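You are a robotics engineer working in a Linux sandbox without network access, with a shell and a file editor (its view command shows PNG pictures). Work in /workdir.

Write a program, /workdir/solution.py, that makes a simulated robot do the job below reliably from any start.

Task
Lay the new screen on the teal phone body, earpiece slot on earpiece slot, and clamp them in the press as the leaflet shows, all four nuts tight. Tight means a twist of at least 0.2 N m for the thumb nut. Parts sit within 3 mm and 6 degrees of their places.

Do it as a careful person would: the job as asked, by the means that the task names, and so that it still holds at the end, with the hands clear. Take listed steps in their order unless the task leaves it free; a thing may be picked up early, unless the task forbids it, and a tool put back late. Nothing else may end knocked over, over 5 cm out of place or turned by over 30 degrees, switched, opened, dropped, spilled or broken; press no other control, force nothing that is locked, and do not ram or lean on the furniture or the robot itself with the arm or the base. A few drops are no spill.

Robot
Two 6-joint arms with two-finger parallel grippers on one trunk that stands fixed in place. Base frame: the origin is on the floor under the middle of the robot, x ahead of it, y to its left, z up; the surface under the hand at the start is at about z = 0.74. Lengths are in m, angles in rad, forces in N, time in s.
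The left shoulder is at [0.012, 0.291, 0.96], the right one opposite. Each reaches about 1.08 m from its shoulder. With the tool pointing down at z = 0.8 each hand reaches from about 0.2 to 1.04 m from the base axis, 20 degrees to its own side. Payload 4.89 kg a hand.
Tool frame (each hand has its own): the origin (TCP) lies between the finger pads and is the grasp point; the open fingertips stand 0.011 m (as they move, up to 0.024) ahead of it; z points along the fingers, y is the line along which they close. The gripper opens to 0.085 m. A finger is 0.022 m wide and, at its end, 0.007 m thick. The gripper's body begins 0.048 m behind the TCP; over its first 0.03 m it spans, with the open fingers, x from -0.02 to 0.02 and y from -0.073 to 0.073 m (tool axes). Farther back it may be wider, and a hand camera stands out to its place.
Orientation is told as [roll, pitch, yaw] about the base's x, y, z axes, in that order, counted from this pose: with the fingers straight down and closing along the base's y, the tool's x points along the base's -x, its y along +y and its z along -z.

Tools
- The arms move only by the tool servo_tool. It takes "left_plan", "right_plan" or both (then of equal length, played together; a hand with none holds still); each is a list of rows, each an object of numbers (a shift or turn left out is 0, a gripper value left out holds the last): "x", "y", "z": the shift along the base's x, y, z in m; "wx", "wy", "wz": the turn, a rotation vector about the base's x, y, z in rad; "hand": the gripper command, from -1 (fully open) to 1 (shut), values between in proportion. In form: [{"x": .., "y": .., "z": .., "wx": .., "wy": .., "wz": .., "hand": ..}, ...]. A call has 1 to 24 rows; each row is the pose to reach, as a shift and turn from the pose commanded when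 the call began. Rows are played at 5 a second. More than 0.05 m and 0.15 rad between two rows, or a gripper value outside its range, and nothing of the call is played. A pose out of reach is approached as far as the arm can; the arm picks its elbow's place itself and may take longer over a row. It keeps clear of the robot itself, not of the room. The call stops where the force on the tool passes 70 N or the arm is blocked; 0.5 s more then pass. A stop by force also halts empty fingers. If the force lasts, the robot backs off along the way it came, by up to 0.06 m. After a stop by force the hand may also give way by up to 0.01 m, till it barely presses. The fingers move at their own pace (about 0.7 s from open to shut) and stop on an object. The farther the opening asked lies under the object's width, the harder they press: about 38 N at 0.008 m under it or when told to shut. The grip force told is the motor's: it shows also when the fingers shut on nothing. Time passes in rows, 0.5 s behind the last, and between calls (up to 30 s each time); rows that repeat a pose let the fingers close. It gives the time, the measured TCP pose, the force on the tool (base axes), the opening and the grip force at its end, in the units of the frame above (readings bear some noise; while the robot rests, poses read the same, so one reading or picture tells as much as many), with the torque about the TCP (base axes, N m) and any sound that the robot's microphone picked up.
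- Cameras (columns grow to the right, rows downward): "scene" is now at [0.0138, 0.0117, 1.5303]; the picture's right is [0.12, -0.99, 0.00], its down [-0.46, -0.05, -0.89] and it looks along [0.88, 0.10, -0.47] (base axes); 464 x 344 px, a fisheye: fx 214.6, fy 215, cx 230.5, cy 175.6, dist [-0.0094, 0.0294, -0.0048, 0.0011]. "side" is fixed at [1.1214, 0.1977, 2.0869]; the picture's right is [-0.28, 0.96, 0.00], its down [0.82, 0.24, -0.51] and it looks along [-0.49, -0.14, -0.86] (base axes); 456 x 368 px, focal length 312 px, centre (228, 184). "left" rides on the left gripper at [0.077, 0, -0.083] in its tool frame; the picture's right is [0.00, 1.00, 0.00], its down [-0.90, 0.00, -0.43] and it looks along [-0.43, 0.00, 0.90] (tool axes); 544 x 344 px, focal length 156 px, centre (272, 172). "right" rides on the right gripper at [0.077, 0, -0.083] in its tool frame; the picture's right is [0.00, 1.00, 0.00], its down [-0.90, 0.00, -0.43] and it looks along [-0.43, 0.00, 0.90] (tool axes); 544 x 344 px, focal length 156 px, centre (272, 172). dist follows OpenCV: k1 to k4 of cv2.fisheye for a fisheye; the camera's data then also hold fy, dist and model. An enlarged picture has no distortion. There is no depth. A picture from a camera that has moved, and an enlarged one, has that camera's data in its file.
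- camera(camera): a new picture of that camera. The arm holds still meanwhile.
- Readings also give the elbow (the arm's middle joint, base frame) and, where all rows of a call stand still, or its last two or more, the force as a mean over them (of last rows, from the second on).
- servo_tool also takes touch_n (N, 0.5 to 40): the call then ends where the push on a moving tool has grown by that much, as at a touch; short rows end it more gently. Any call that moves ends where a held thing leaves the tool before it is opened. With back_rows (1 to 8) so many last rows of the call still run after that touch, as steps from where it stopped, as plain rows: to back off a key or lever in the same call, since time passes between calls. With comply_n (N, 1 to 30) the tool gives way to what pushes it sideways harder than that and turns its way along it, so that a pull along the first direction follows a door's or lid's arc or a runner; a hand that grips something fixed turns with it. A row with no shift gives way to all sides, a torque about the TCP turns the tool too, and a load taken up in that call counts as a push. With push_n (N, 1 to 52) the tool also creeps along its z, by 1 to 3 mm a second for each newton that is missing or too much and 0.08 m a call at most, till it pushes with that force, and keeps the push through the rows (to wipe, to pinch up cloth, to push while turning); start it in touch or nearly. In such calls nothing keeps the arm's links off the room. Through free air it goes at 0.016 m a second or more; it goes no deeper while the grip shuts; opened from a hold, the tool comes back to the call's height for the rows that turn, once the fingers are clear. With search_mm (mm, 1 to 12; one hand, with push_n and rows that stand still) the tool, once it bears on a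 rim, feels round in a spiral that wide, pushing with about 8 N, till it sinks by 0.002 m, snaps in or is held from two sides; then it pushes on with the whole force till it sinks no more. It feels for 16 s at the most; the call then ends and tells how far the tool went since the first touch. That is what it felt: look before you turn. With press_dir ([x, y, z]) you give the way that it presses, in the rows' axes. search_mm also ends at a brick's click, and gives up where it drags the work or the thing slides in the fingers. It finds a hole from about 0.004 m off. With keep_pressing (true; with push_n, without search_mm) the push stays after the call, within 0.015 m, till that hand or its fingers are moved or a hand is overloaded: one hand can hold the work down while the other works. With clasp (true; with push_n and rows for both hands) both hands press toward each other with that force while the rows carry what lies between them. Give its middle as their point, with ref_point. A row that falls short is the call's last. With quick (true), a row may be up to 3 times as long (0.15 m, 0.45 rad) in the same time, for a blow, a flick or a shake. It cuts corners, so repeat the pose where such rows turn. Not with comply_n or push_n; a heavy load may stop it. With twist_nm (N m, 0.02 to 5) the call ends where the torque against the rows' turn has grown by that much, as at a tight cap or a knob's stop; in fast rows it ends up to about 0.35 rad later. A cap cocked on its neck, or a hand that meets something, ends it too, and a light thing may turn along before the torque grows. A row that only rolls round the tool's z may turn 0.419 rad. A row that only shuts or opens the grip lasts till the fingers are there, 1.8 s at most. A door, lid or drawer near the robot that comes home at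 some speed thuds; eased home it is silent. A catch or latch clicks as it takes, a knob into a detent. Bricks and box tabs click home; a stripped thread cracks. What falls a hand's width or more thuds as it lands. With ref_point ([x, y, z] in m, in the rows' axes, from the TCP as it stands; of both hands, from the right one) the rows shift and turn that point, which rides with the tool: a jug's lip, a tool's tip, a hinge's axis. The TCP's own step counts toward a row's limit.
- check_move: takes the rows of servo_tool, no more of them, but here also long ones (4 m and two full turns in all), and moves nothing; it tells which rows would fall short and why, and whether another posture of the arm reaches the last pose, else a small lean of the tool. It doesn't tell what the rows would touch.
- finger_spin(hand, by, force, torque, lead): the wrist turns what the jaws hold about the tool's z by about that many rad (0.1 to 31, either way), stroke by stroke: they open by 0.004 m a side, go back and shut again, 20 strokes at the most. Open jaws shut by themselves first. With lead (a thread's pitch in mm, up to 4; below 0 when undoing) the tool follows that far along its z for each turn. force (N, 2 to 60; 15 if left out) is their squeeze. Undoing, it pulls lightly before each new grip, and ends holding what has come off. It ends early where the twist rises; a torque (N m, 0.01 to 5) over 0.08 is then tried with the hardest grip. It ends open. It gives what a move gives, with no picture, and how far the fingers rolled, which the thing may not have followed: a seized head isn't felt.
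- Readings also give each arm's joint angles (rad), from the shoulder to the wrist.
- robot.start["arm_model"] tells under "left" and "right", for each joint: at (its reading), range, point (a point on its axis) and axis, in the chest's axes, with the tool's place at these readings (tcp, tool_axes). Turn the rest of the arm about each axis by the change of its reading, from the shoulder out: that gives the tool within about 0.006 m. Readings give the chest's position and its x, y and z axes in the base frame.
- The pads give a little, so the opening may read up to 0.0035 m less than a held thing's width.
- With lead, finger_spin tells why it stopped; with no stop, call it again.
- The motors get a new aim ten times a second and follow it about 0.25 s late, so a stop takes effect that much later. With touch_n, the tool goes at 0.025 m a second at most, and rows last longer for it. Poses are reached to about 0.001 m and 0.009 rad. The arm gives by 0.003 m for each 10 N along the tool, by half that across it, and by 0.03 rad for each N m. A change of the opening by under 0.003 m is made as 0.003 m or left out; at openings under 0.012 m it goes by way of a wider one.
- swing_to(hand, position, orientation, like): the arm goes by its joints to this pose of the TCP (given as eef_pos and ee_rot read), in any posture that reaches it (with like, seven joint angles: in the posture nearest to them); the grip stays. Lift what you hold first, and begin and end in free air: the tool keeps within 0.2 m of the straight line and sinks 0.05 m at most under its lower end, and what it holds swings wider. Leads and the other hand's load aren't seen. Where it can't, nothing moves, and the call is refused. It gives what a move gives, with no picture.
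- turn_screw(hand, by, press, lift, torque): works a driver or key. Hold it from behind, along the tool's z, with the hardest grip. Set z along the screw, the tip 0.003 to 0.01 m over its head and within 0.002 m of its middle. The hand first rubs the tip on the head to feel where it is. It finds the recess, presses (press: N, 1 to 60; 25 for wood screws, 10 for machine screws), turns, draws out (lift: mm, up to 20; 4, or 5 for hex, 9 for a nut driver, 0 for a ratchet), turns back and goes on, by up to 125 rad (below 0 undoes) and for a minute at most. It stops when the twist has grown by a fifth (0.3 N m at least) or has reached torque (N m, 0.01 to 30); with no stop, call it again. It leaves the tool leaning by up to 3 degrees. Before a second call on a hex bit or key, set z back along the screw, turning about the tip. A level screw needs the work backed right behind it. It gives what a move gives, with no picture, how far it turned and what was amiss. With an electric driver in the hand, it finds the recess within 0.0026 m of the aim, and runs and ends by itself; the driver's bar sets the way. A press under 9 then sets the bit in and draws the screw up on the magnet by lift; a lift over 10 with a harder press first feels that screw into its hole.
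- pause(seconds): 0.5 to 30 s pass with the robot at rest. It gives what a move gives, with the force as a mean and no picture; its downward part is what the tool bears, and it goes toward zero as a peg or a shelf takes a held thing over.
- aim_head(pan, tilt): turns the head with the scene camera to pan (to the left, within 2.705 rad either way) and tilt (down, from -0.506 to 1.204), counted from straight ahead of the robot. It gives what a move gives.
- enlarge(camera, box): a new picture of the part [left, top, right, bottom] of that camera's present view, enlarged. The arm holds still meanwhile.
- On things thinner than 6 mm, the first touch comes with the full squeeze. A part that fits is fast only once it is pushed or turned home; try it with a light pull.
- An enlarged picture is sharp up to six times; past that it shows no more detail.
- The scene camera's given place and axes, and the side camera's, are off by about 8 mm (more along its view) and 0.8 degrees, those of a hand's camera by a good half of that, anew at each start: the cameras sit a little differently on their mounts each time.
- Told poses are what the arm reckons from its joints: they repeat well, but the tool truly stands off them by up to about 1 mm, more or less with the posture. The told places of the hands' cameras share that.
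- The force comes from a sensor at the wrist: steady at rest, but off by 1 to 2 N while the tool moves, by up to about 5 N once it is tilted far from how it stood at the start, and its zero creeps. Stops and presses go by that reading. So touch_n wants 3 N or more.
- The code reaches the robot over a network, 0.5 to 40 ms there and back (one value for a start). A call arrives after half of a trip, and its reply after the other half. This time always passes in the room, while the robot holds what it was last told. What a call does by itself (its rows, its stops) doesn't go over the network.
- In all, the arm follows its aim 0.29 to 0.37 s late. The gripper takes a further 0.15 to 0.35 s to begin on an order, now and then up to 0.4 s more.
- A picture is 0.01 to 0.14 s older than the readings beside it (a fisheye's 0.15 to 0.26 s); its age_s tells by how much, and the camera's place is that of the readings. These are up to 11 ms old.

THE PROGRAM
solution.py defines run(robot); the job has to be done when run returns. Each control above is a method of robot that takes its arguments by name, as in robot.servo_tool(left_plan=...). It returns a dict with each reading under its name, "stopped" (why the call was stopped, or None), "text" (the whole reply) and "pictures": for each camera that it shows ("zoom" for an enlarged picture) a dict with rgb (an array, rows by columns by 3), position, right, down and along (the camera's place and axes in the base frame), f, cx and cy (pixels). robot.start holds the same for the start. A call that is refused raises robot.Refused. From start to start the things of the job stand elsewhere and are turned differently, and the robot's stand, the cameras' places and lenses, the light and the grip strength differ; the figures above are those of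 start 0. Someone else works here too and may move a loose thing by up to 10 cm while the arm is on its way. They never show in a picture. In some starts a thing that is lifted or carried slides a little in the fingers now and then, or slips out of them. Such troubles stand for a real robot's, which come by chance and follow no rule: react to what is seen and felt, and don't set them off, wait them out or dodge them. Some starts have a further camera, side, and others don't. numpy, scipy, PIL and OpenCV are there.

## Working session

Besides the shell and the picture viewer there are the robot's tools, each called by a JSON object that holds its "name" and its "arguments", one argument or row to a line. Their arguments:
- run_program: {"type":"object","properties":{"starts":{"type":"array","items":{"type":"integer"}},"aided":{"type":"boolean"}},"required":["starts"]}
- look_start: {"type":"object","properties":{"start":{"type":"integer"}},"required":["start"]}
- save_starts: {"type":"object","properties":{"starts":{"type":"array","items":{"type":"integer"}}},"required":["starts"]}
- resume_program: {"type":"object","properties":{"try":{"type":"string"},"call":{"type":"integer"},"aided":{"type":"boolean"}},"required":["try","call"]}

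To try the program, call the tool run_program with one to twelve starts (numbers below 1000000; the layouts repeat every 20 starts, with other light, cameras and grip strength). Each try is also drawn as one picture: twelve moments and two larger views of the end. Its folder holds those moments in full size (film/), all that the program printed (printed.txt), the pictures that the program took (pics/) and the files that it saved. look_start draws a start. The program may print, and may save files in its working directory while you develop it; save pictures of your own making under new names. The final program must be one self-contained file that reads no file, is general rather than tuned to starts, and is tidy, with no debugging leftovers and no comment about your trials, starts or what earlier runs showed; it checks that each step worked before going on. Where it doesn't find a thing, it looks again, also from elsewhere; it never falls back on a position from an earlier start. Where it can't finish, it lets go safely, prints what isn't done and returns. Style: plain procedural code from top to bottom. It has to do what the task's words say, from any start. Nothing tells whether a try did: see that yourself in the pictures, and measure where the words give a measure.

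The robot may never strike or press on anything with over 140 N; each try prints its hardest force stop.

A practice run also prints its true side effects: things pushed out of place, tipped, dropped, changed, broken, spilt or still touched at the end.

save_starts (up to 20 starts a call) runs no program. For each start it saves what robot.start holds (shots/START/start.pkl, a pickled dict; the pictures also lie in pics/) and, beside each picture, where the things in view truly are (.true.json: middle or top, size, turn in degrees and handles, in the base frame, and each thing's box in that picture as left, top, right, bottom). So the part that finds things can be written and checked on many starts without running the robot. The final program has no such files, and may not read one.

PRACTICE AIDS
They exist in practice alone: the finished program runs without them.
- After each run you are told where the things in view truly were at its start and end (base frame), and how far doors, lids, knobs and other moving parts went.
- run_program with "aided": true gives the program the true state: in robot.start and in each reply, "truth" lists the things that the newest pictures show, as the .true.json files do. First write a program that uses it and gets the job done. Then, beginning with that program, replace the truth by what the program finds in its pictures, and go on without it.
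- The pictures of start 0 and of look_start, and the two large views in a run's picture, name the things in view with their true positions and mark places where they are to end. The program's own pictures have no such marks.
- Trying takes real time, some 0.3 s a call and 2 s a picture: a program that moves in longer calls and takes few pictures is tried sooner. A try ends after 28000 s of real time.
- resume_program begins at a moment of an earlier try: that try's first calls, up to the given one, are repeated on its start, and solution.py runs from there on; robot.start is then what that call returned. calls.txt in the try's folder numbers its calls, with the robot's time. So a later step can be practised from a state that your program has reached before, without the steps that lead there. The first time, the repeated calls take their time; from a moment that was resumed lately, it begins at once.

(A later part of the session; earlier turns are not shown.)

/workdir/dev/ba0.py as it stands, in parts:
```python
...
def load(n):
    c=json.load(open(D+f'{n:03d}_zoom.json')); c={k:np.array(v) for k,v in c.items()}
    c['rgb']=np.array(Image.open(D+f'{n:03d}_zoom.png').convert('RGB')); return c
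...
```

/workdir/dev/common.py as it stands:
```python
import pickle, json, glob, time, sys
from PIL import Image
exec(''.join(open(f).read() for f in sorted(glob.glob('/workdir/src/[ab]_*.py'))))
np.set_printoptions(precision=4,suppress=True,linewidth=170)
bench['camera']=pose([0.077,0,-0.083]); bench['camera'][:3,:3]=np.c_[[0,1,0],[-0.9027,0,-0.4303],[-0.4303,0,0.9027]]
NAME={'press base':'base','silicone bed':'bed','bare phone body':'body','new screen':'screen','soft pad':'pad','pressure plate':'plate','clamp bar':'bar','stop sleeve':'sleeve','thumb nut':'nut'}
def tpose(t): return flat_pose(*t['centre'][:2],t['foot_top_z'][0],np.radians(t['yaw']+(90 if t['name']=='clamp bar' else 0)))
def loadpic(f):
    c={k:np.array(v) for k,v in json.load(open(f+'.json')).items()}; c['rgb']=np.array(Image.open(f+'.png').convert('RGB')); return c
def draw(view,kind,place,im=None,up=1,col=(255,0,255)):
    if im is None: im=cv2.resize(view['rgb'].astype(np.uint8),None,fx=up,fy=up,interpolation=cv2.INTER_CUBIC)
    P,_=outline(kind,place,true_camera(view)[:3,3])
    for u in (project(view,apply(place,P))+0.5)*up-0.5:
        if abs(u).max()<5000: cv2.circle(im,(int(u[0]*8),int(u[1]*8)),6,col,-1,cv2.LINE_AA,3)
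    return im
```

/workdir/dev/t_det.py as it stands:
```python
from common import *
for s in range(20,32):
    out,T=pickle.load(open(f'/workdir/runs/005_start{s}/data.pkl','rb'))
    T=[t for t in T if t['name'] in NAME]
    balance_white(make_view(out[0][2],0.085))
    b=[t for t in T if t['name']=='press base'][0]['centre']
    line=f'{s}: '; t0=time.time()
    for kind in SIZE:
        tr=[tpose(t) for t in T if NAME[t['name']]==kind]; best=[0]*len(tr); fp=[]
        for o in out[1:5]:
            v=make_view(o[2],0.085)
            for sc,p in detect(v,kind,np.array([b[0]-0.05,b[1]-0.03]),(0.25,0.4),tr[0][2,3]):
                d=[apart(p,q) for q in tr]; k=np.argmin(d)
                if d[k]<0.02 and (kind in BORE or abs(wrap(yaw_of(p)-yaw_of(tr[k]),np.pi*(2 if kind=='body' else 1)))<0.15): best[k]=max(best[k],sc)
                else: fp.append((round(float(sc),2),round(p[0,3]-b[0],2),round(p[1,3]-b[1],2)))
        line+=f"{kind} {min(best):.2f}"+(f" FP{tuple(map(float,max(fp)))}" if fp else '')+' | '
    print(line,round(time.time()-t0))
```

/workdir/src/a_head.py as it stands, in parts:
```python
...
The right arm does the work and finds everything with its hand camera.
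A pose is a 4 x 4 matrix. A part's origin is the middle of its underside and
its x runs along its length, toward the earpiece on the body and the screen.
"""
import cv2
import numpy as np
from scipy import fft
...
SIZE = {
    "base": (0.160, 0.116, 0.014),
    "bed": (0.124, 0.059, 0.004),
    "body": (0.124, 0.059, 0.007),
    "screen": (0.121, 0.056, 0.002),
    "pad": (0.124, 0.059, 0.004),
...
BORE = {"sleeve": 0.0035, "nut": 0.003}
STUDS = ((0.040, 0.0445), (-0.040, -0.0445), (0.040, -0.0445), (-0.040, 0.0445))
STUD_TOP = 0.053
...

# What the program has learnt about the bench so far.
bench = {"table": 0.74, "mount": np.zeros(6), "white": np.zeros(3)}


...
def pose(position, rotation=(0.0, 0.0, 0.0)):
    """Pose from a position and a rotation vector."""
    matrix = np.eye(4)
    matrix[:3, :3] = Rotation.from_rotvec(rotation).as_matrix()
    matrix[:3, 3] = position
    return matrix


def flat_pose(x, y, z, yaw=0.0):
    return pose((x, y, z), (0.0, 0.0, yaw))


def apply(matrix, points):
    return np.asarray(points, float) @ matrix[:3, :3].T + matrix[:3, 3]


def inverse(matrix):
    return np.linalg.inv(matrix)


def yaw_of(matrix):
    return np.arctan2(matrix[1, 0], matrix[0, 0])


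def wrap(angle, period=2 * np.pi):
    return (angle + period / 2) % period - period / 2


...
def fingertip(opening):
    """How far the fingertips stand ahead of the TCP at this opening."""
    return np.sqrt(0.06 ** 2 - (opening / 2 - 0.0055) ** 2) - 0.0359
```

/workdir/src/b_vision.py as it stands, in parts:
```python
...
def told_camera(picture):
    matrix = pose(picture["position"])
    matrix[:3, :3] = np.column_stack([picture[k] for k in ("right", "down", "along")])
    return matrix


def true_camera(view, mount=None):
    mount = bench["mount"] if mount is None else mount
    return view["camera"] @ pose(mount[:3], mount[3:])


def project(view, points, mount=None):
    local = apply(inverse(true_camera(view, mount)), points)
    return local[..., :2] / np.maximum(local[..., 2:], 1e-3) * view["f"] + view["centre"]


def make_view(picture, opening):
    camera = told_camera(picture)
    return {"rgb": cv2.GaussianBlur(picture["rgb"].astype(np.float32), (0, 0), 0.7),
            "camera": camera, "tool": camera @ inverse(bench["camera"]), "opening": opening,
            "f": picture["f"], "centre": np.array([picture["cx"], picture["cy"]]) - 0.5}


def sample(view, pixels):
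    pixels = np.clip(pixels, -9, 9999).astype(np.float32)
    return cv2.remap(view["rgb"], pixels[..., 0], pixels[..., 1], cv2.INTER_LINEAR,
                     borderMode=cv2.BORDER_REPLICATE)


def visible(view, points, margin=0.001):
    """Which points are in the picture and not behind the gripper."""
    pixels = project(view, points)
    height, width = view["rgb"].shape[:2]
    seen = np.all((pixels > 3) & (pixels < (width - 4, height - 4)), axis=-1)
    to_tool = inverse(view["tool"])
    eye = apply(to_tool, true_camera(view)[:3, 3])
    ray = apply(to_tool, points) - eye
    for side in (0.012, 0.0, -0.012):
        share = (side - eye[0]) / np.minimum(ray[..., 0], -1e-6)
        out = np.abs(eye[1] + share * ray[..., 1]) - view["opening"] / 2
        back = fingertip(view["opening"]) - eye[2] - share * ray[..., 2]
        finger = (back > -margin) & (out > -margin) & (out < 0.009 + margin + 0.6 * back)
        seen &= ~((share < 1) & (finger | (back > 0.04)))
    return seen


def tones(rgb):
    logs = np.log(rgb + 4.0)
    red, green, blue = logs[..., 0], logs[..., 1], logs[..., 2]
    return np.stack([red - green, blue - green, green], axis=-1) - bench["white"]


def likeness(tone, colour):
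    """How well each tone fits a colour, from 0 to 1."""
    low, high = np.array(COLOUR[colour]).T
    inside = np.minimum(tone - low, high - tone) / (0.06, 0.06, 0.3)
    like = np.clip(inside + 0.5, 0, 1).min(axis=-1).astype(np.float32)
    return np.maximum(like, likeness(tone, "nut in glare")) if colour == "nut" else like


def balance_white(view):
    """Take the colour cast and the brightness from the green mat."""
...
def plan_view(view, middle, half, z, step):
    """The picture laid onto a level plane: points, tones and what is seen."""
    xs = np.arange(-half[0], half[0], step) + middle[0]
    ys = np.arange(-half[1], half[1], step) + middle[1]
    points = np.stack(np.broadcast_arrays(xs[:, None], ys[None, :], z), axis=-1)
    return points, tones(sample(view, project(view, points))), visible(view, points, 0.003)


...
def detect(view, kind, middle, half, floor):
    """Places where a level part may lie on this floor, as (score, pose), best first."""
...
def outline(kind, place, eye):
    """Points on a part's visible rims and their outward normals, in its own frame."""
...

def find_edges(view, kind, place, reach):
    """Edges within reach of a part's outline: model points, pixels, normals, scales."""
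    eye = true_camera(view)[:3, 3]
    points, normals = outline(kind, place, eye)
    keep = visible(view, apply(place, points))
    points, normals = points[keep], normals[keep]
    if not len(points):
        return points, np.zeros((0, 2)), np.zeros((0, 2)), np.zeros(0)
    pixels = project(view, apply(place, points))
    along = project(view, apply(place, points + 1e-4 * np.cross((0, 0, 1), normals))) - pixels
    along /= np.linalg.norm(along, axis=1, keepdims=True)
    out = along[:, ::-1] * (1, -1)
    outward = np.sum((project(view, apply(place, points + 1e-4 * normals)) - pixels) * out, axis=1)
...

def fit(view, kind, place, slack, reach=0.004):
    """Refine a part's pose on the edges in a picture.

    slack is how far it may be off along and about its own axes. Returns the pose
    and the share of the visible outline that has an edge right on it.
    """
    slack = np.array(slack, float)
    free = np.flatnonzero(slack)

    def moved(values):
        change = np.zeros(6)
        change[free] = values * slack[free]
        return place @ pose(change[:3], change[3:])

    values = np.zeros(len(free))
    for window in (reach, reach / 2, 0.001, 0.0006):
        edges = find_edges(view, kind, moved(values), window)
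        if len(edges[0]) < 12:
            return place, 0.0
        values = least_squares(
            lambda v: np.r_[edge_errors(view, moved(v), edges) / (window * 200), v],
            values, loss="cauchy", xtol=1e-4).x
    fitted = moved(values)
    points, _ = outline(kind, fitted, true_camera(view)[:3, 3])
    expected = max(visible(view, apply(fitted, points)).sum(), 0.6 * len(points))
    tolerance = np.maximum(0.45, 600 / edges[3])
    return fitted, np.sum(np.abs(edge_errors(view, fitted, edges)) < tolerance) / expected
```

```bash
cd /workdir/dev; cat > t_fit.py <<'E'
from common import *
ims=[]
for s in map(int,sys.argv[1:]):
    out,T=pickle.load(open(f'/workdir/runs/005_start{s}/data.pkl','rb'))
    balance_white(make_view(out[0][2],0.085))
    line=f'{s}: '
    for o in out[7:]:
        kind=NAME[o[0]]; v=make_view(o[2],0.085); t=tpose(o[3][0])
        d=detect(v,kind,t[:2,3],(0.02,0.02),t[2,3])
        if not d: line+=f'{kind} none | '; continue
        p,q=fit(v,kind,d[0][1],(.005,.005,.01,0,0,0 if kind in BORE else .1))
        line+=f'{kind} {d[0][0]:.2f} {q:.2f} | '
        if kind not in('pad',): ims.append(draw(v,kind,p))
    print(line)
if len(ims)<=12: Image.fromarray(np.vstack([np.hstack(ims[i:i+3]) for i in range(0,len(ims),3)])).save('../m1.png')
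E
python3 t_fit.py 22 23 24 25 26 27 28 29 30 31; python3 t_fit.py 20 26; cd ..; python3 -c "
import pickle
for s in range(20):
    st=pickle.load(open(f'shots/{s}/start.pkl','rb')); print(s,st['chest position'],st['arm_model']['right']['point'][0],st['right_eef_pos'],st['left_eef_pos'],st['right_ee_rot'])
"
```

```text
22: body 1.03 0.97 | screen 0.88 1.00 | pad 1.00 1.00 | plate 1.00 0.88 | bar 0.97 0.95 | sleeve 0.90 1.00 | nut 1.00 1.00 | 
23: body 0.98 1.00 | screen 0.84 0.97 | pad 0.98 1.00 | plate 0.94 0.92 | bar 0.92 0.62 | sleeve 0.96 1.00 | nut 1.00 1.00 | 
24: body 1.01 0.88 | screen 0.89 0.91 | pad 0.97 0.99 | plate 0.99 0.93 | bar 0.95 0.97 | sleeve 0.91 1.00 | nut 1.00 0.97 | 
25: body 0.95 1.00 | screen 0.77 1.00 | pad 0.98 0.84 | plate 0.94 0.87 | bar none | sleeve 0.89 1.00 | nut 1.00 0.97 | 
26: body 1.04 0.50 | screen 0.79 0.99 | pad 0.74 1.00 | plate 0.83 0.89 | bar 0.88 0.91 | sleeve 0.92 1.00 | nut 1.00 1.00 | 
27: body 1.04 0.45 | screen 0.69 1.00 | pad 0.65 1.00 | plate 0.69 0.99 | bar 0.85 0.71 | sleeve 0.84 0.98 | nut 0.97 1.00 | 
28: body 0.98 0.99 | screen 0.78 0.99 | pad 0.89 0.69 | plate 0.98 0.84 | bar 0.95 0.91 | sleeve 0.98 1.00 | nut 1.00 0.98 | 
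29: body 1.03 1.00 | screen 0.77 0.91 | pad 0.91 1.00 | plate 0.93 0.83 | bar 0.92 0.99 | sleeve 0.87 1.00 | nut 0.99 0.98 | 
30: body 1.02 0.97 | screen 0.82 1.00 | pad 1.00 1.00 | plate 1.00 0.97 | bar 0.90 0.93 | sleeve 0.90 1.00 | nut 1.00 0.98 | 
31: body 1.01 1.00 | screen 0.87 1.00 | pad 0.83 0.84 | plate 1.00 0.84 | bar none | sleeve 0.82 1.00 | nut none | 
20: body 1.03 1.00 | screen 0.65 0.91 | pad 0.89 0.84 | plate 0.97 0.84 | bar 0.95 0.92 | sleeve 0.98 1.00 | nut 1.00 0.95 | 
26: body 1.04 0.50 | screen 0.79 0.99 | pad 0.74 1.00 | plate 0.83 0.89 | bar 0.88 0.91 | sleeve 0.92 1.00 | nut 1.00 1.00 | 
0 [0.0001, 0.0001, 0.9599] [0.06, -0.42, 0.0] [0.6804, -0.3785, 1.0884] [0.5522, 0.0956, 0.9918] [-0.002, 0.0, 0.002]
1 [-0.0, 0.0, 0.9601] [0.06, -0.42, 0.0] [0.5139, -0.4438, 1.05] [0.6391, 0.0964, 1.0249] [0.0, 0.0, 0.002]
2 [0.0, 0.0001, 0.9601] [0.06, -0.42, 0.0] [0.4859, -0.4402, 1.0894] [0.5936, 0.1106, 0.9963] [0.0, 0.0, 0.0]
3 [0.0001, 0.0001, 0.9599] [0.06, -0.42, 0.0] [0.5042, -0.5571, 1.0502] [0.56, -0.0232, 1.0072] [0.0, 0.0, 0.0]
4 [0.0002, 0.0, 0.96] [0.06, -0.42, 0.0] [0.4612, -0.5464, 0.9977] [0.5594, 0.0393, 1.0459] [0.0, 0.002, 0.0]
5 [0.0, 0.0001, 0.9599] [0.06, -0.42, 0.0] [0.5555, -0.4442, 1.0703] [0.6049, 0.0865, 1.0053] [0.0, 0.0, 0.0]
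6 [0.0002, 0.0001, 0.9601] [0.06, -0.42, 0.0] [0.439, -0.3482, 1.083] [0.5516, 0.0989, 1.0343] [0.0, 0.0, 0.0]
7 [0.0003, -0.0001, 0.96] [0.06, -0.42, 0.0] [0.5051, -0.4414, 1.0572] [0.5452, 0.1298, 1.0081] [0.002, 0.0, 0.0]
8 [-0.0001, 0.0, 0.96] [0.06, -0.42, 0.0] [0.4858, -0.4257, 1.0562] [0.5408, 0.1489, 1.0636] [-0.002, 0.0, 0.002]
9 [0.0002, -0.0, 0.9601] [0.06, -0.42, 0.0] [0.4514, -0.3319, 1.0413] [0.5596, 0.0276, 1.0289] [0.0, 0.0, -0.002]
10 [0.0, 0.0001, 0.9601] [0.06, -0.42, 0.0] [0.3735, -0.4763, 1.0402] [0.614, -0.0062, 1.0023] [0.0, -0.002, 0.002]
11 [0.0, 0.0, 0.96] [0.06, -0.42, 0.0] [0.5866, -0.4342, 1.0782] [0.5509, 0.1024, 1.0429] [0.0, 0.0, 0.0]
12 [0.0001, 0.0002, 0.9599] [0.06, -0.42, 0.0] [0.4093, -0.3833, 1.0097] [0.5603, 0.0161, 1.0786] [0.0, -0.002, 0.0]
13 [0.0001, -0.0001, 0.9599] [0.06, -0.42, 0.0] [0.4411, -0.4501, 1.0497] [0.5583, 0.0468, 1.0844] [0.0, 0.0, 0.0]
14 [-0.0001, 0.0002, 0.96] [0.06, -0.42, 0.0] [0.4888, -0.5405, 1.0317] [0.5607, 0.0101, 1.0344] [0.0, 0.0, 0.0]
15 [-0.0001, -0.0, 0.96] [0.06, -0.42, 0.0] [0.4444, -0.3415, 1.075] [0.547, 0.1205, 1.0215] [0.002, 0.003, -0.002]
16 [0.0001, -0.0, 0.96] [0.06, -0.42, 0.0] [0.4129, -0.4479, 1.0377] [0.6465, 0.0025, 0.9806] [0.0, 0.0, 0.002]
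17 [0.0001, -0.0001, 0.9599] [0.06, -0.42, 0.0] [0.3986, -0.3939, 1.0739] [0.6136, 0.0426, 0.991] [0.0, 0.0, 0.002]
18 [0.0001, -0.0001, 0.9601] [0.06, -0.42, 0.0] [0.4325, -0.3568, 1.0232] [0.5884, 0.1222, 1.0697] [0.002, 0.0, -0.002]
19 [-0.0, -0.0001, 0.96] [0.06, -0.42, 0.0] [0.389, -0.4035, 1.0626] [0.558, 0.0473, 1.0819] [0.0, 0.0, 0.0]
```

View /workdir/m1.png

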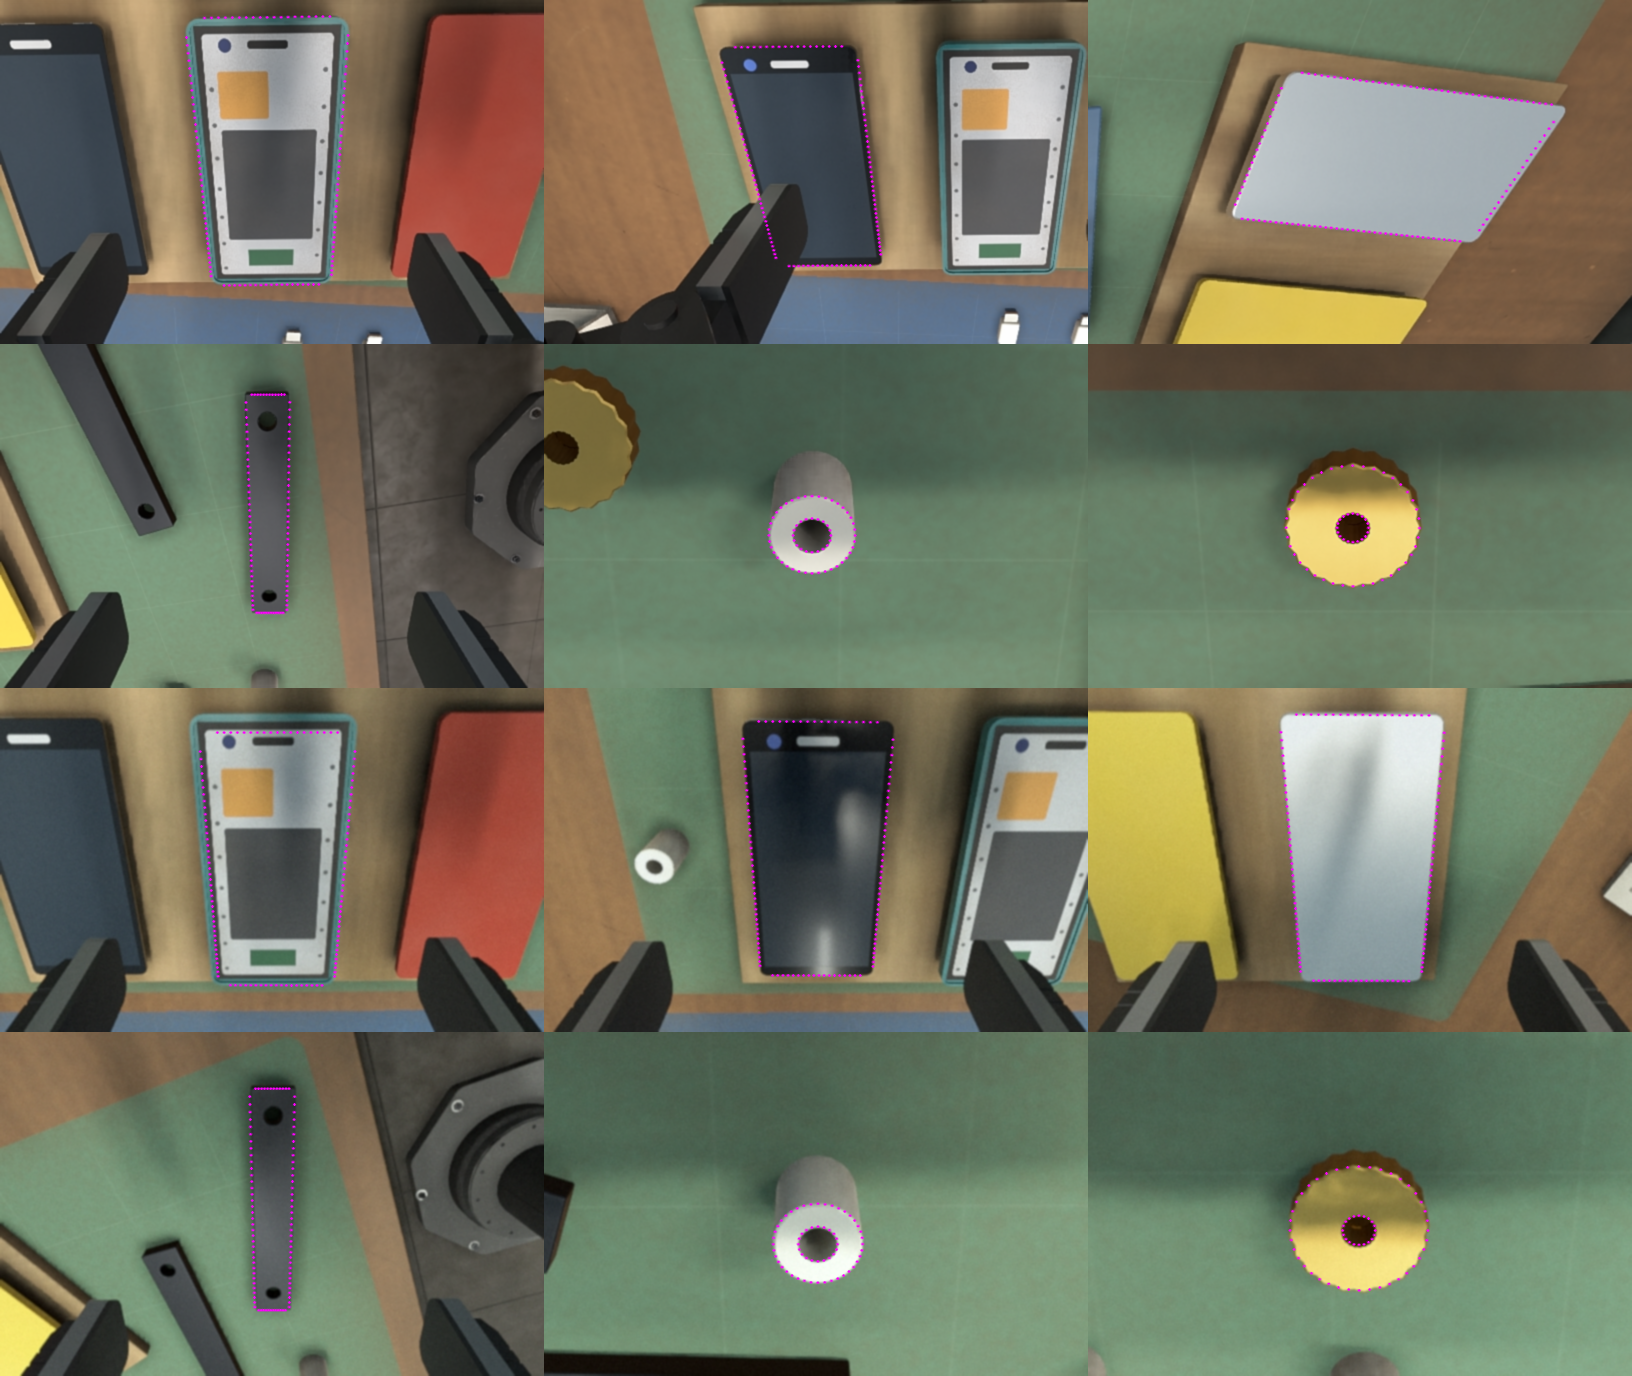

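```bash
cd /workdir; python3 - <<'E'
import re
p='src/b_vision.py'; s=open(p).read()
old=s[s.index('def make_view'):s.index('def sample')]
new='''def make_view(picture, hand, opening):
    return {"rgb": cv2.GaussianBlur(picture["rgb"].astype(np.float32), (0, 0), 0.7),
            "camera": told_camera(picture), "hand": hand, "opening": opening,
            "f": picture["f"], "centre": np.array([picture["cx"], picture["cy"]]) - 0.5}


'''
s=s.replace(old,new)
old=s[s.index('def visible'):s.index('def tones')]
new='''def visible(view, points, margin=0.001, covers=()):
    """Which points are in the picture and behind neither the gripper nor a covering part."""
    pixels = project(view, points)
    height, width = view["rgb"].shape[:2]
    seen = np.all((pixels > 3) & (pixels < (width - 4, height - 4)), axis=-1)
    camera = true_camera(view)[:3, 3]
    eye = apply(inverse(view["hand"]), camera)
    ray = apply(inverse(view["hand"]), points) - eye
    for side in (-0.012, 0.0, 0.012):
        share = (side - eye[0]) / np.maximum(ray[..., 0], 1e-6)
        out = np.abs(eye[1] + share * ray[..., 1]) - view["opening"] / 2
        up = fingertip(view["opening"]) + eye[2] + share * ray[..., 2]
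        finger = (up > -margin) & (out > -margin) & (out < 0.009 + margin + 0.6 * up)
        seen &= ~((share < 1) & (finger | (up > 0.04)))
    for kind, place in covers:
        half = np.array(SIZE[kind]) / 2
        eye = apply(inverse(place), camera)
        ray = apply(inverse(place), points) - eye + 1e-9
        low, high = (((0, 0, half[2]) + sign * (half + margin) - eye) / ray for sign in (-1, 1))
        enters, leaves = np.minimum(low, high).max(axis=-1), np.maximum(low, high).min(axis=-1)
        seen &= (enters > leaves) | (enters > 0.97)
    return seen


'''
s=s.replace(old,new)
s=s.replace('def find_edges(view, kind, place, reach):','def find_edges(view, kind, place, reach, covers=()):')
s=s.replace('keep = visible(view, apply(place, points))','keep = visible(view, apply(place, points), covers=covers)')
s=s.replace('def fit(view, kind, place, slack, reach=0.004):','def fit(view, kind, place, slack, reach=0.004, covers=()):')
s=s.replace('edges = find_edges(view, kind, moved(values), window)','edges = find_edges(view, kind, moved(values), window, covers)')
s=s.replace('expected = max(visible(view, apply(fitted, points)).sum(), 0.6 * len(points))','expected = max(visible(view, apply(fitted, points), covers=covers).sum(), 0.4 * len(points))')
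open(p,'w').write(s)
p='src/a_head.py'; s=open(p).read()
s=s.replace('''A pose is a 4 x 4 matrix. A part's origin is the middle of its underside and
its x runs along its length, toward the earpiece on the body and the screen.
''','''A pose is a 4 x 4 matrix. A part's origin is the middle of its underside and
its x runs along its length, toward the earpiece on the body and the screen.
The hand's origin is the TCP; its z points up the wrist, its fingers close
along its y, and its camera stands out along its -x.
''')
s=s.replace('''# What the program has learnt about the bench so far.
bench = {"table": 0.74, "mount": np.zeros(6), "white": np.zeros(3)}
''','''# The right arm: first joint, link lengths and offsets, and the hand camera.
SHOULDER = np.array([0.06, -0.42, 0.96])
ARM_LENGTH, ARM_OFFSET, WRIST_LINK, HAND_LENGTH = 0.817, 0.134, 0.1, 0.242
CAMERA = np.array([[0, 0.903, 0.430, -0.077], [1, 0, 0, 0], [0, 0.430, -0.903, 0.083], [0, 0, 0, 1]])
WIDEST = 0.085

# The robot with its last reply, and what the program has learnt about the bench.
arm = {}
bench = {}


class Trouble(Exception):
    """A step that could not be done."""
''')
s=s.replace('''def apply(''','''def hand_pose(position, angles=(0.0, 0.0, 0.0)):
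    """Pose from a position and roll, pitch and yaw."""
    return pose(position, Rotation.from_euler("xyz", angles).as_rotvec())


def angles_of(matrix):
    return Rotation.from_matrix(matrix[:3, :3]).as_euler("xyz")


def raised(matrix, by):
    return pose((0.0, 0.0, by)) @ matrix


def tilt_of(matrix):
    return np.arccos(np.clip(matrix[2, 2], -1, 1))


def apply(''')
open(p,'w').write(s)
E
cat > src/c_room.py <<'E'


# -------------------------------------------------------------- clearances

def arm_heading(hand):
    """Angle of the arm's first joint with the hand at this pose."""
    wrist = apply(hand, (0, 0, HAND_LENGTH)) - SHOULDER
    return np.arctan2(wrist[1], wrist[0]) - np.arcsin(min(1, ARM_OFFSET / np.hypot(*wrist[:2])))


def arm_room(hand):
    """How far the arm stays from full stretch, from its last joint's stop and from the wall."""
    heading = arm_heading(hand)
    side = np.array([-np.sin(heading), np.cos(heading), 0.0])
    link = np.cross(side, hand[:3, 2])
    wrist = apply(hand, (0, 0, HAND_LENGTH))
    forearm = wrist - WRIST_LINK * link / np.linalg.norm(link) - ARM_OFFSET * side
    stretch = np.linalg.norm(forearm - SHOULDER)
    return min(ARM_LENGTH - 0.008 - stretch, stretch - 0.25,
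               (2.85 - abs(wrap(yaw_of(hand) - heading))) / 4,
               min(forearm[1], wrist[1]) - 0.078 - bench["wall"])


def hand_points(opening):
    """Points on the outside of the fingers, the gripper's body and the camera."""
    points = []
    for up, out in ((0.0, 0.008), (0.009, 0.008), (0.018, 0.008), (0.026, 0.014), (0.035, 0.020),
                    (0.05, 0.031), (0.068, 0.04), (0.085, 0.05)):
        depth = 0.011 if up < 0.03 else 0.02
        for y in (opening / 2, min(opening / 2 + out, 0.073)):
            points += [(x, sign * y, up - fingertip(opening))
                       for x in np.linspace(-depth, depth, 5) for sign in (-1, 1)]
    points += [(x, y, 0.065) for x in (-0.1, -0.075, -0.05) for y in (-0.04, -0.02, 0, 0.02, 0.04)]
    return np.array(points)


def obstacles(but=None):
    """Upright blocks to keep clear of, as (pose, half length, half width, rounding, top)."""
    blocks = []
    for thing in bench["things"] + bench["placed"] + [{"kind": "base", "pose": bench["base"]}]:
        if thing is not but:
            length, width, height = SIZE[thing["kind"]]
            rounding = width / 2 if thing["kind"] in BORE else 0.0
            blocks.append((thing["pose"], length / 2, width / 2, rounding, thing["pose"][2, 3] + height))
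    for stud in STUDS:
        blocks.append((bench["base"] @ pose((*stud, 0)), 0.003, 0.003, 0.003, bench["table"] + STUD_TOP))
    return blocks


def hand_room(points, blocks):
    """How far these points stay from the blocks and from the leaflet behind the mat."""
    room = np.min(bench["leaflet"] + 0.45 * (points[:, 2] - bench["table"]) - points[:, 0])
    for place, length, width, rounding, top in blocks:
        local = np.abs((points - place[:3, 3]) @ place[:3, :2])
        beside = np.linalg.norm(np.maximum(local - (length, width) + rounding, 0), axis=1) - rounding
        room = min(room, np.maximum(beside, points[:, 2] - top).min())
    return room
E
cat > src/d_motion.py <<'E'


# ------------------------------------------------------------------ motion

def call(tool, **arguments):
    arm["reply"] = getattr(arm["robot"], tool)(**arguments)
    return arm["reply"]


def hand_now(side="right"):
    return hand_pose(arm["reply"][side + "_eef_pos"], arm["reply"][side + "_ee_rot"])


def opening_now():
    return arm["reply"]["right_grip_width"]


def grip_value(opening):
    return float(np.clip(1 - 2 * opening / 0.0853, -1, 1))


def path(start, goal, step=0.045):
    """Poses from start to goal, turning the way that the last joint allows."""
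    ends = [np.r_[hand[:3, 3], angles_of(hand)] for hand in (start, goal)]
    for end, hand in zip(ends, (start, goal)):
        end[5] = arm_heading(hand) + wrap(end[5] - arm_heading(hand))
    change = ends[1] - ends[0]
    count = int(max(np.linalg.norm(change[:3]) / step, np.abs(change[3:]).sum() / 0.125)) + 1
    return [hand_pose(*np.split(ends[0] + change * k / count, 2)) for k in range(1, count + 1)]


def play(poses, opening=None, side="right", **options):
    """Move the hand through these poses. False if it was stopped on the way."""
    start = hand_now(side)
    for first in range(0, len(poses), 20):
        rows = []
        for hand in poses[first:first + 20]:
            turn = Rotation.from_matrix(hand[:3, :3] @ start[:3, :3].T).as_rotvec()
            values = np.r_[hand[:3, 3] - start[:3, 3], turn].tolist()
            rows.append(dict(zip(("x", "y", "z", "wx", "wy", "wz"), values)))
            if opening is not None:
                rows[-1]["hand"] = grip_value(opening)
        if call("servo_tool", **{side + "_plan": rows}, **options)["stopped"]:
            return False
        start = hand
    return True


def move(goal, opening=None, step=0.045):
    return play(path(hand_now(), goal, step), opening)


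def settle(goal):
    """Bring the hand exactly to a pose close by."""
    for _ in range(3):
        miss = inverse(hand_now()) @ goal
        if np.linalg.norm(miss[:3, 3]) < 0.00025 and np.abs(angles_of(miss)).max() < 0.004:
            break
        if not move(goal):
            return False
    return True


def set_opening(opening):
    call("servo_tool", right_plan=[{"hand": grip_value(opening)}])


def travel_height():
    """Height of the TCP at which the fingertips pass over the studs."""
    return bench["table"] + STUD_TOP + 0.042


def at_height(hand, z):
    return raised(hand, z - hand[2, 3])


def rise(z):
    """Go straight up to this height."""
    return hand_now()[2, 3] > z - 0.002 or move(at_height(hand_now(), z), step=0.02)


def travel(goal, opening=None):
    """Go to a pose above the things on the bench, turning where the arm has room."""
    if not rise(min(goal[2, 3], travel_height())):
        return False
    start = hand_now()
    poses = path(start, goal)
    if min(map(free_room, poses)) < min(free_room(start), free_room(goal), 0.0) - 0.002:
        middle = (0.6, -0.2, max(start[2, 3], goal[2, 3]))
        before, after = hand_pose(middle, angles_of(start)), hand_pose(middle, angles_of(goal))
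        poses = path(start, before) + path(before, after) + path(after, goal)
    return play(poses, opening)


def free_room(hand):
    return min(arm_room(hand), hand_room(apply(hand, hand_points(0.06)), []))


def lower(goal, overshoot=0.003, force=4.0):
    """Go down to a pose and a little beyond it till something is touched.

    Returns how far above that pose the hand then is.
    """
    near = raised(goal, 0.004)
    poses = path(hand_now(), near, 0.005) if hand_now()[2, 3] > near[2, 3] else []
    play(poses + path(near, raised(goal, -overshoot), 0.001), touch_n=force)
    return hand_now()[2, 3] - goal[2, 3]


def look(middle, radius):
    """A picture of the right camera, enlarged on a level disc."""
    turn = np.linspace(0, 2 * np.pi, 16, endpoint=False)
    rim = middle + radius * np.column_stack([np.cos(turn), np.sin(turn), 0 * turn])
    pixels = project({"camera": hand_now() @ CAMERA, "f": 156, "centre": (272, 172)}, rim)
    size = np.array([544, 344])
    low, high = np.clip(pixels.min(axis=0), 0, size), np.clip(pixels.max(axis=0), 0, size)
    span = np.clip(np.max((high - low) / size), 1 / 6, 1) * size
    corner = np.clip((low + high - span) / 2, 0, size - span)
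    reply = call("enlarge", camera="right", box=np.r_[corner, corner + span].round().astype(int).tolist())
    return make_view(reply["pictures"]["zoom"], hand_now(), opening_now())


def look_wide():
    return make_view(call("camera", camera="right")["pictures"]["right"], hand_now(), opening_now())
E
cat > dev/common.py <<'E'
import pickle, json, glob, time, sys
from PIL import Image
exec(''.join(open(f).read() for f in sorted(glob.glob('/workdir/src/[a-y]_*.py'))))
np.set_printoptions(precision=4,suppress=True,linewidth=170)
bench.update(table=0.74,mount=np.zeros(6),white=np.zeros(3))
NAME={'press base':'base','silicone bed':'bed','bare phone body':'body','new screen':'screen','soft pad':'pad','pressure plate':'plate','clamp bar':'bar','stop sleeve':'sleeve','thumb nut':'nut'}
def tpose(t): return flat_pose(*t['centre'][:2],t['foot_top_z'][0],np.radians(t['yaw']+(90 if t['name']=='clamp bar' else 0)))
def mv(pic,opening=0.085): return make_view(pic,told_camera(pic)@inverse(CAMERA),opening)
def loadpic(f):
    c={k:np.array(v) for k,v in json.load(open(f+'.json')).items()}; c['rgb']=np.array(Image.open(f+'.png').convert('RGB')); return c
def draw(view,kind,place,im=None,up=1,col=(255,0,255)):
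    if im is None: im=cv2.resize(view['rgb'].astype(np.uint8),None,fx=up,fy=up,interpolation=cv2.INTER_CUBIC)
    P=outline(kind,place,true_camera(view)[:3,3])[0]
    for u in (project(view,apply(place,P))+0.5)*up-0.5:
        if abs(u).max()<5000: cv2.circle(im,(int(u[0]*8),int(u[1]*8)),6,col,-1,cv2.LINE_AA,3)
    return im
def grid(ims,cols,path='/workdir/m1.png',scale=1):
    ims=[np.asarray(i).astype(np.uint8) for i in ims]
    h=max(i.shape[0] for i in ims); w=max(i.shape[1] for i in ims)
    M=np.zeros((h*((len(ims)+cols-1)//cols),w*cols,3),np.uint8)
    for k,i in enumerate(ims): M[(k//cols)*h:(k//cols)*h+i.shape[0],(k%cols)*w:(k%cols)*w+i.shape[1]]=i
    if scale!=1: M=cv2.resize(M,None,fx=scale,fy=scale,interpolation=cv2.INTER_AREA)
    Image.fromarray(M).save(path)
E
cd dev; sed -i 's/make_view(\([^,]*\),0.085)/mv(\1)/' t_det.py t_fit.py; cat > t_room.py <<'E'
from common import *
ims=[]
for s in range(20,32):
    out,T=pickle.load(open(f'/workdir/runs/005_start{s}/data.pkl','rb'))
    v=mv(out[0][2]); balance_white(v)
    pts,tone,seen=plan_view(v,(0.75,-0.3),(0.4,0.55),0.74,0.004)
    im=sample(v,project(v,pts)); 
    m=np.stack([likeness(tone,'wood'),likeness(tone,'mat'),likeness(tone,'paper')],-1)*255*seen[...,None]
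    ims.append(np.vstack([im[::-1,::-1],m[::-1,::-1]]))
grid(ims,6)
E
python3 t_room.py
```

```text
(no output)
```

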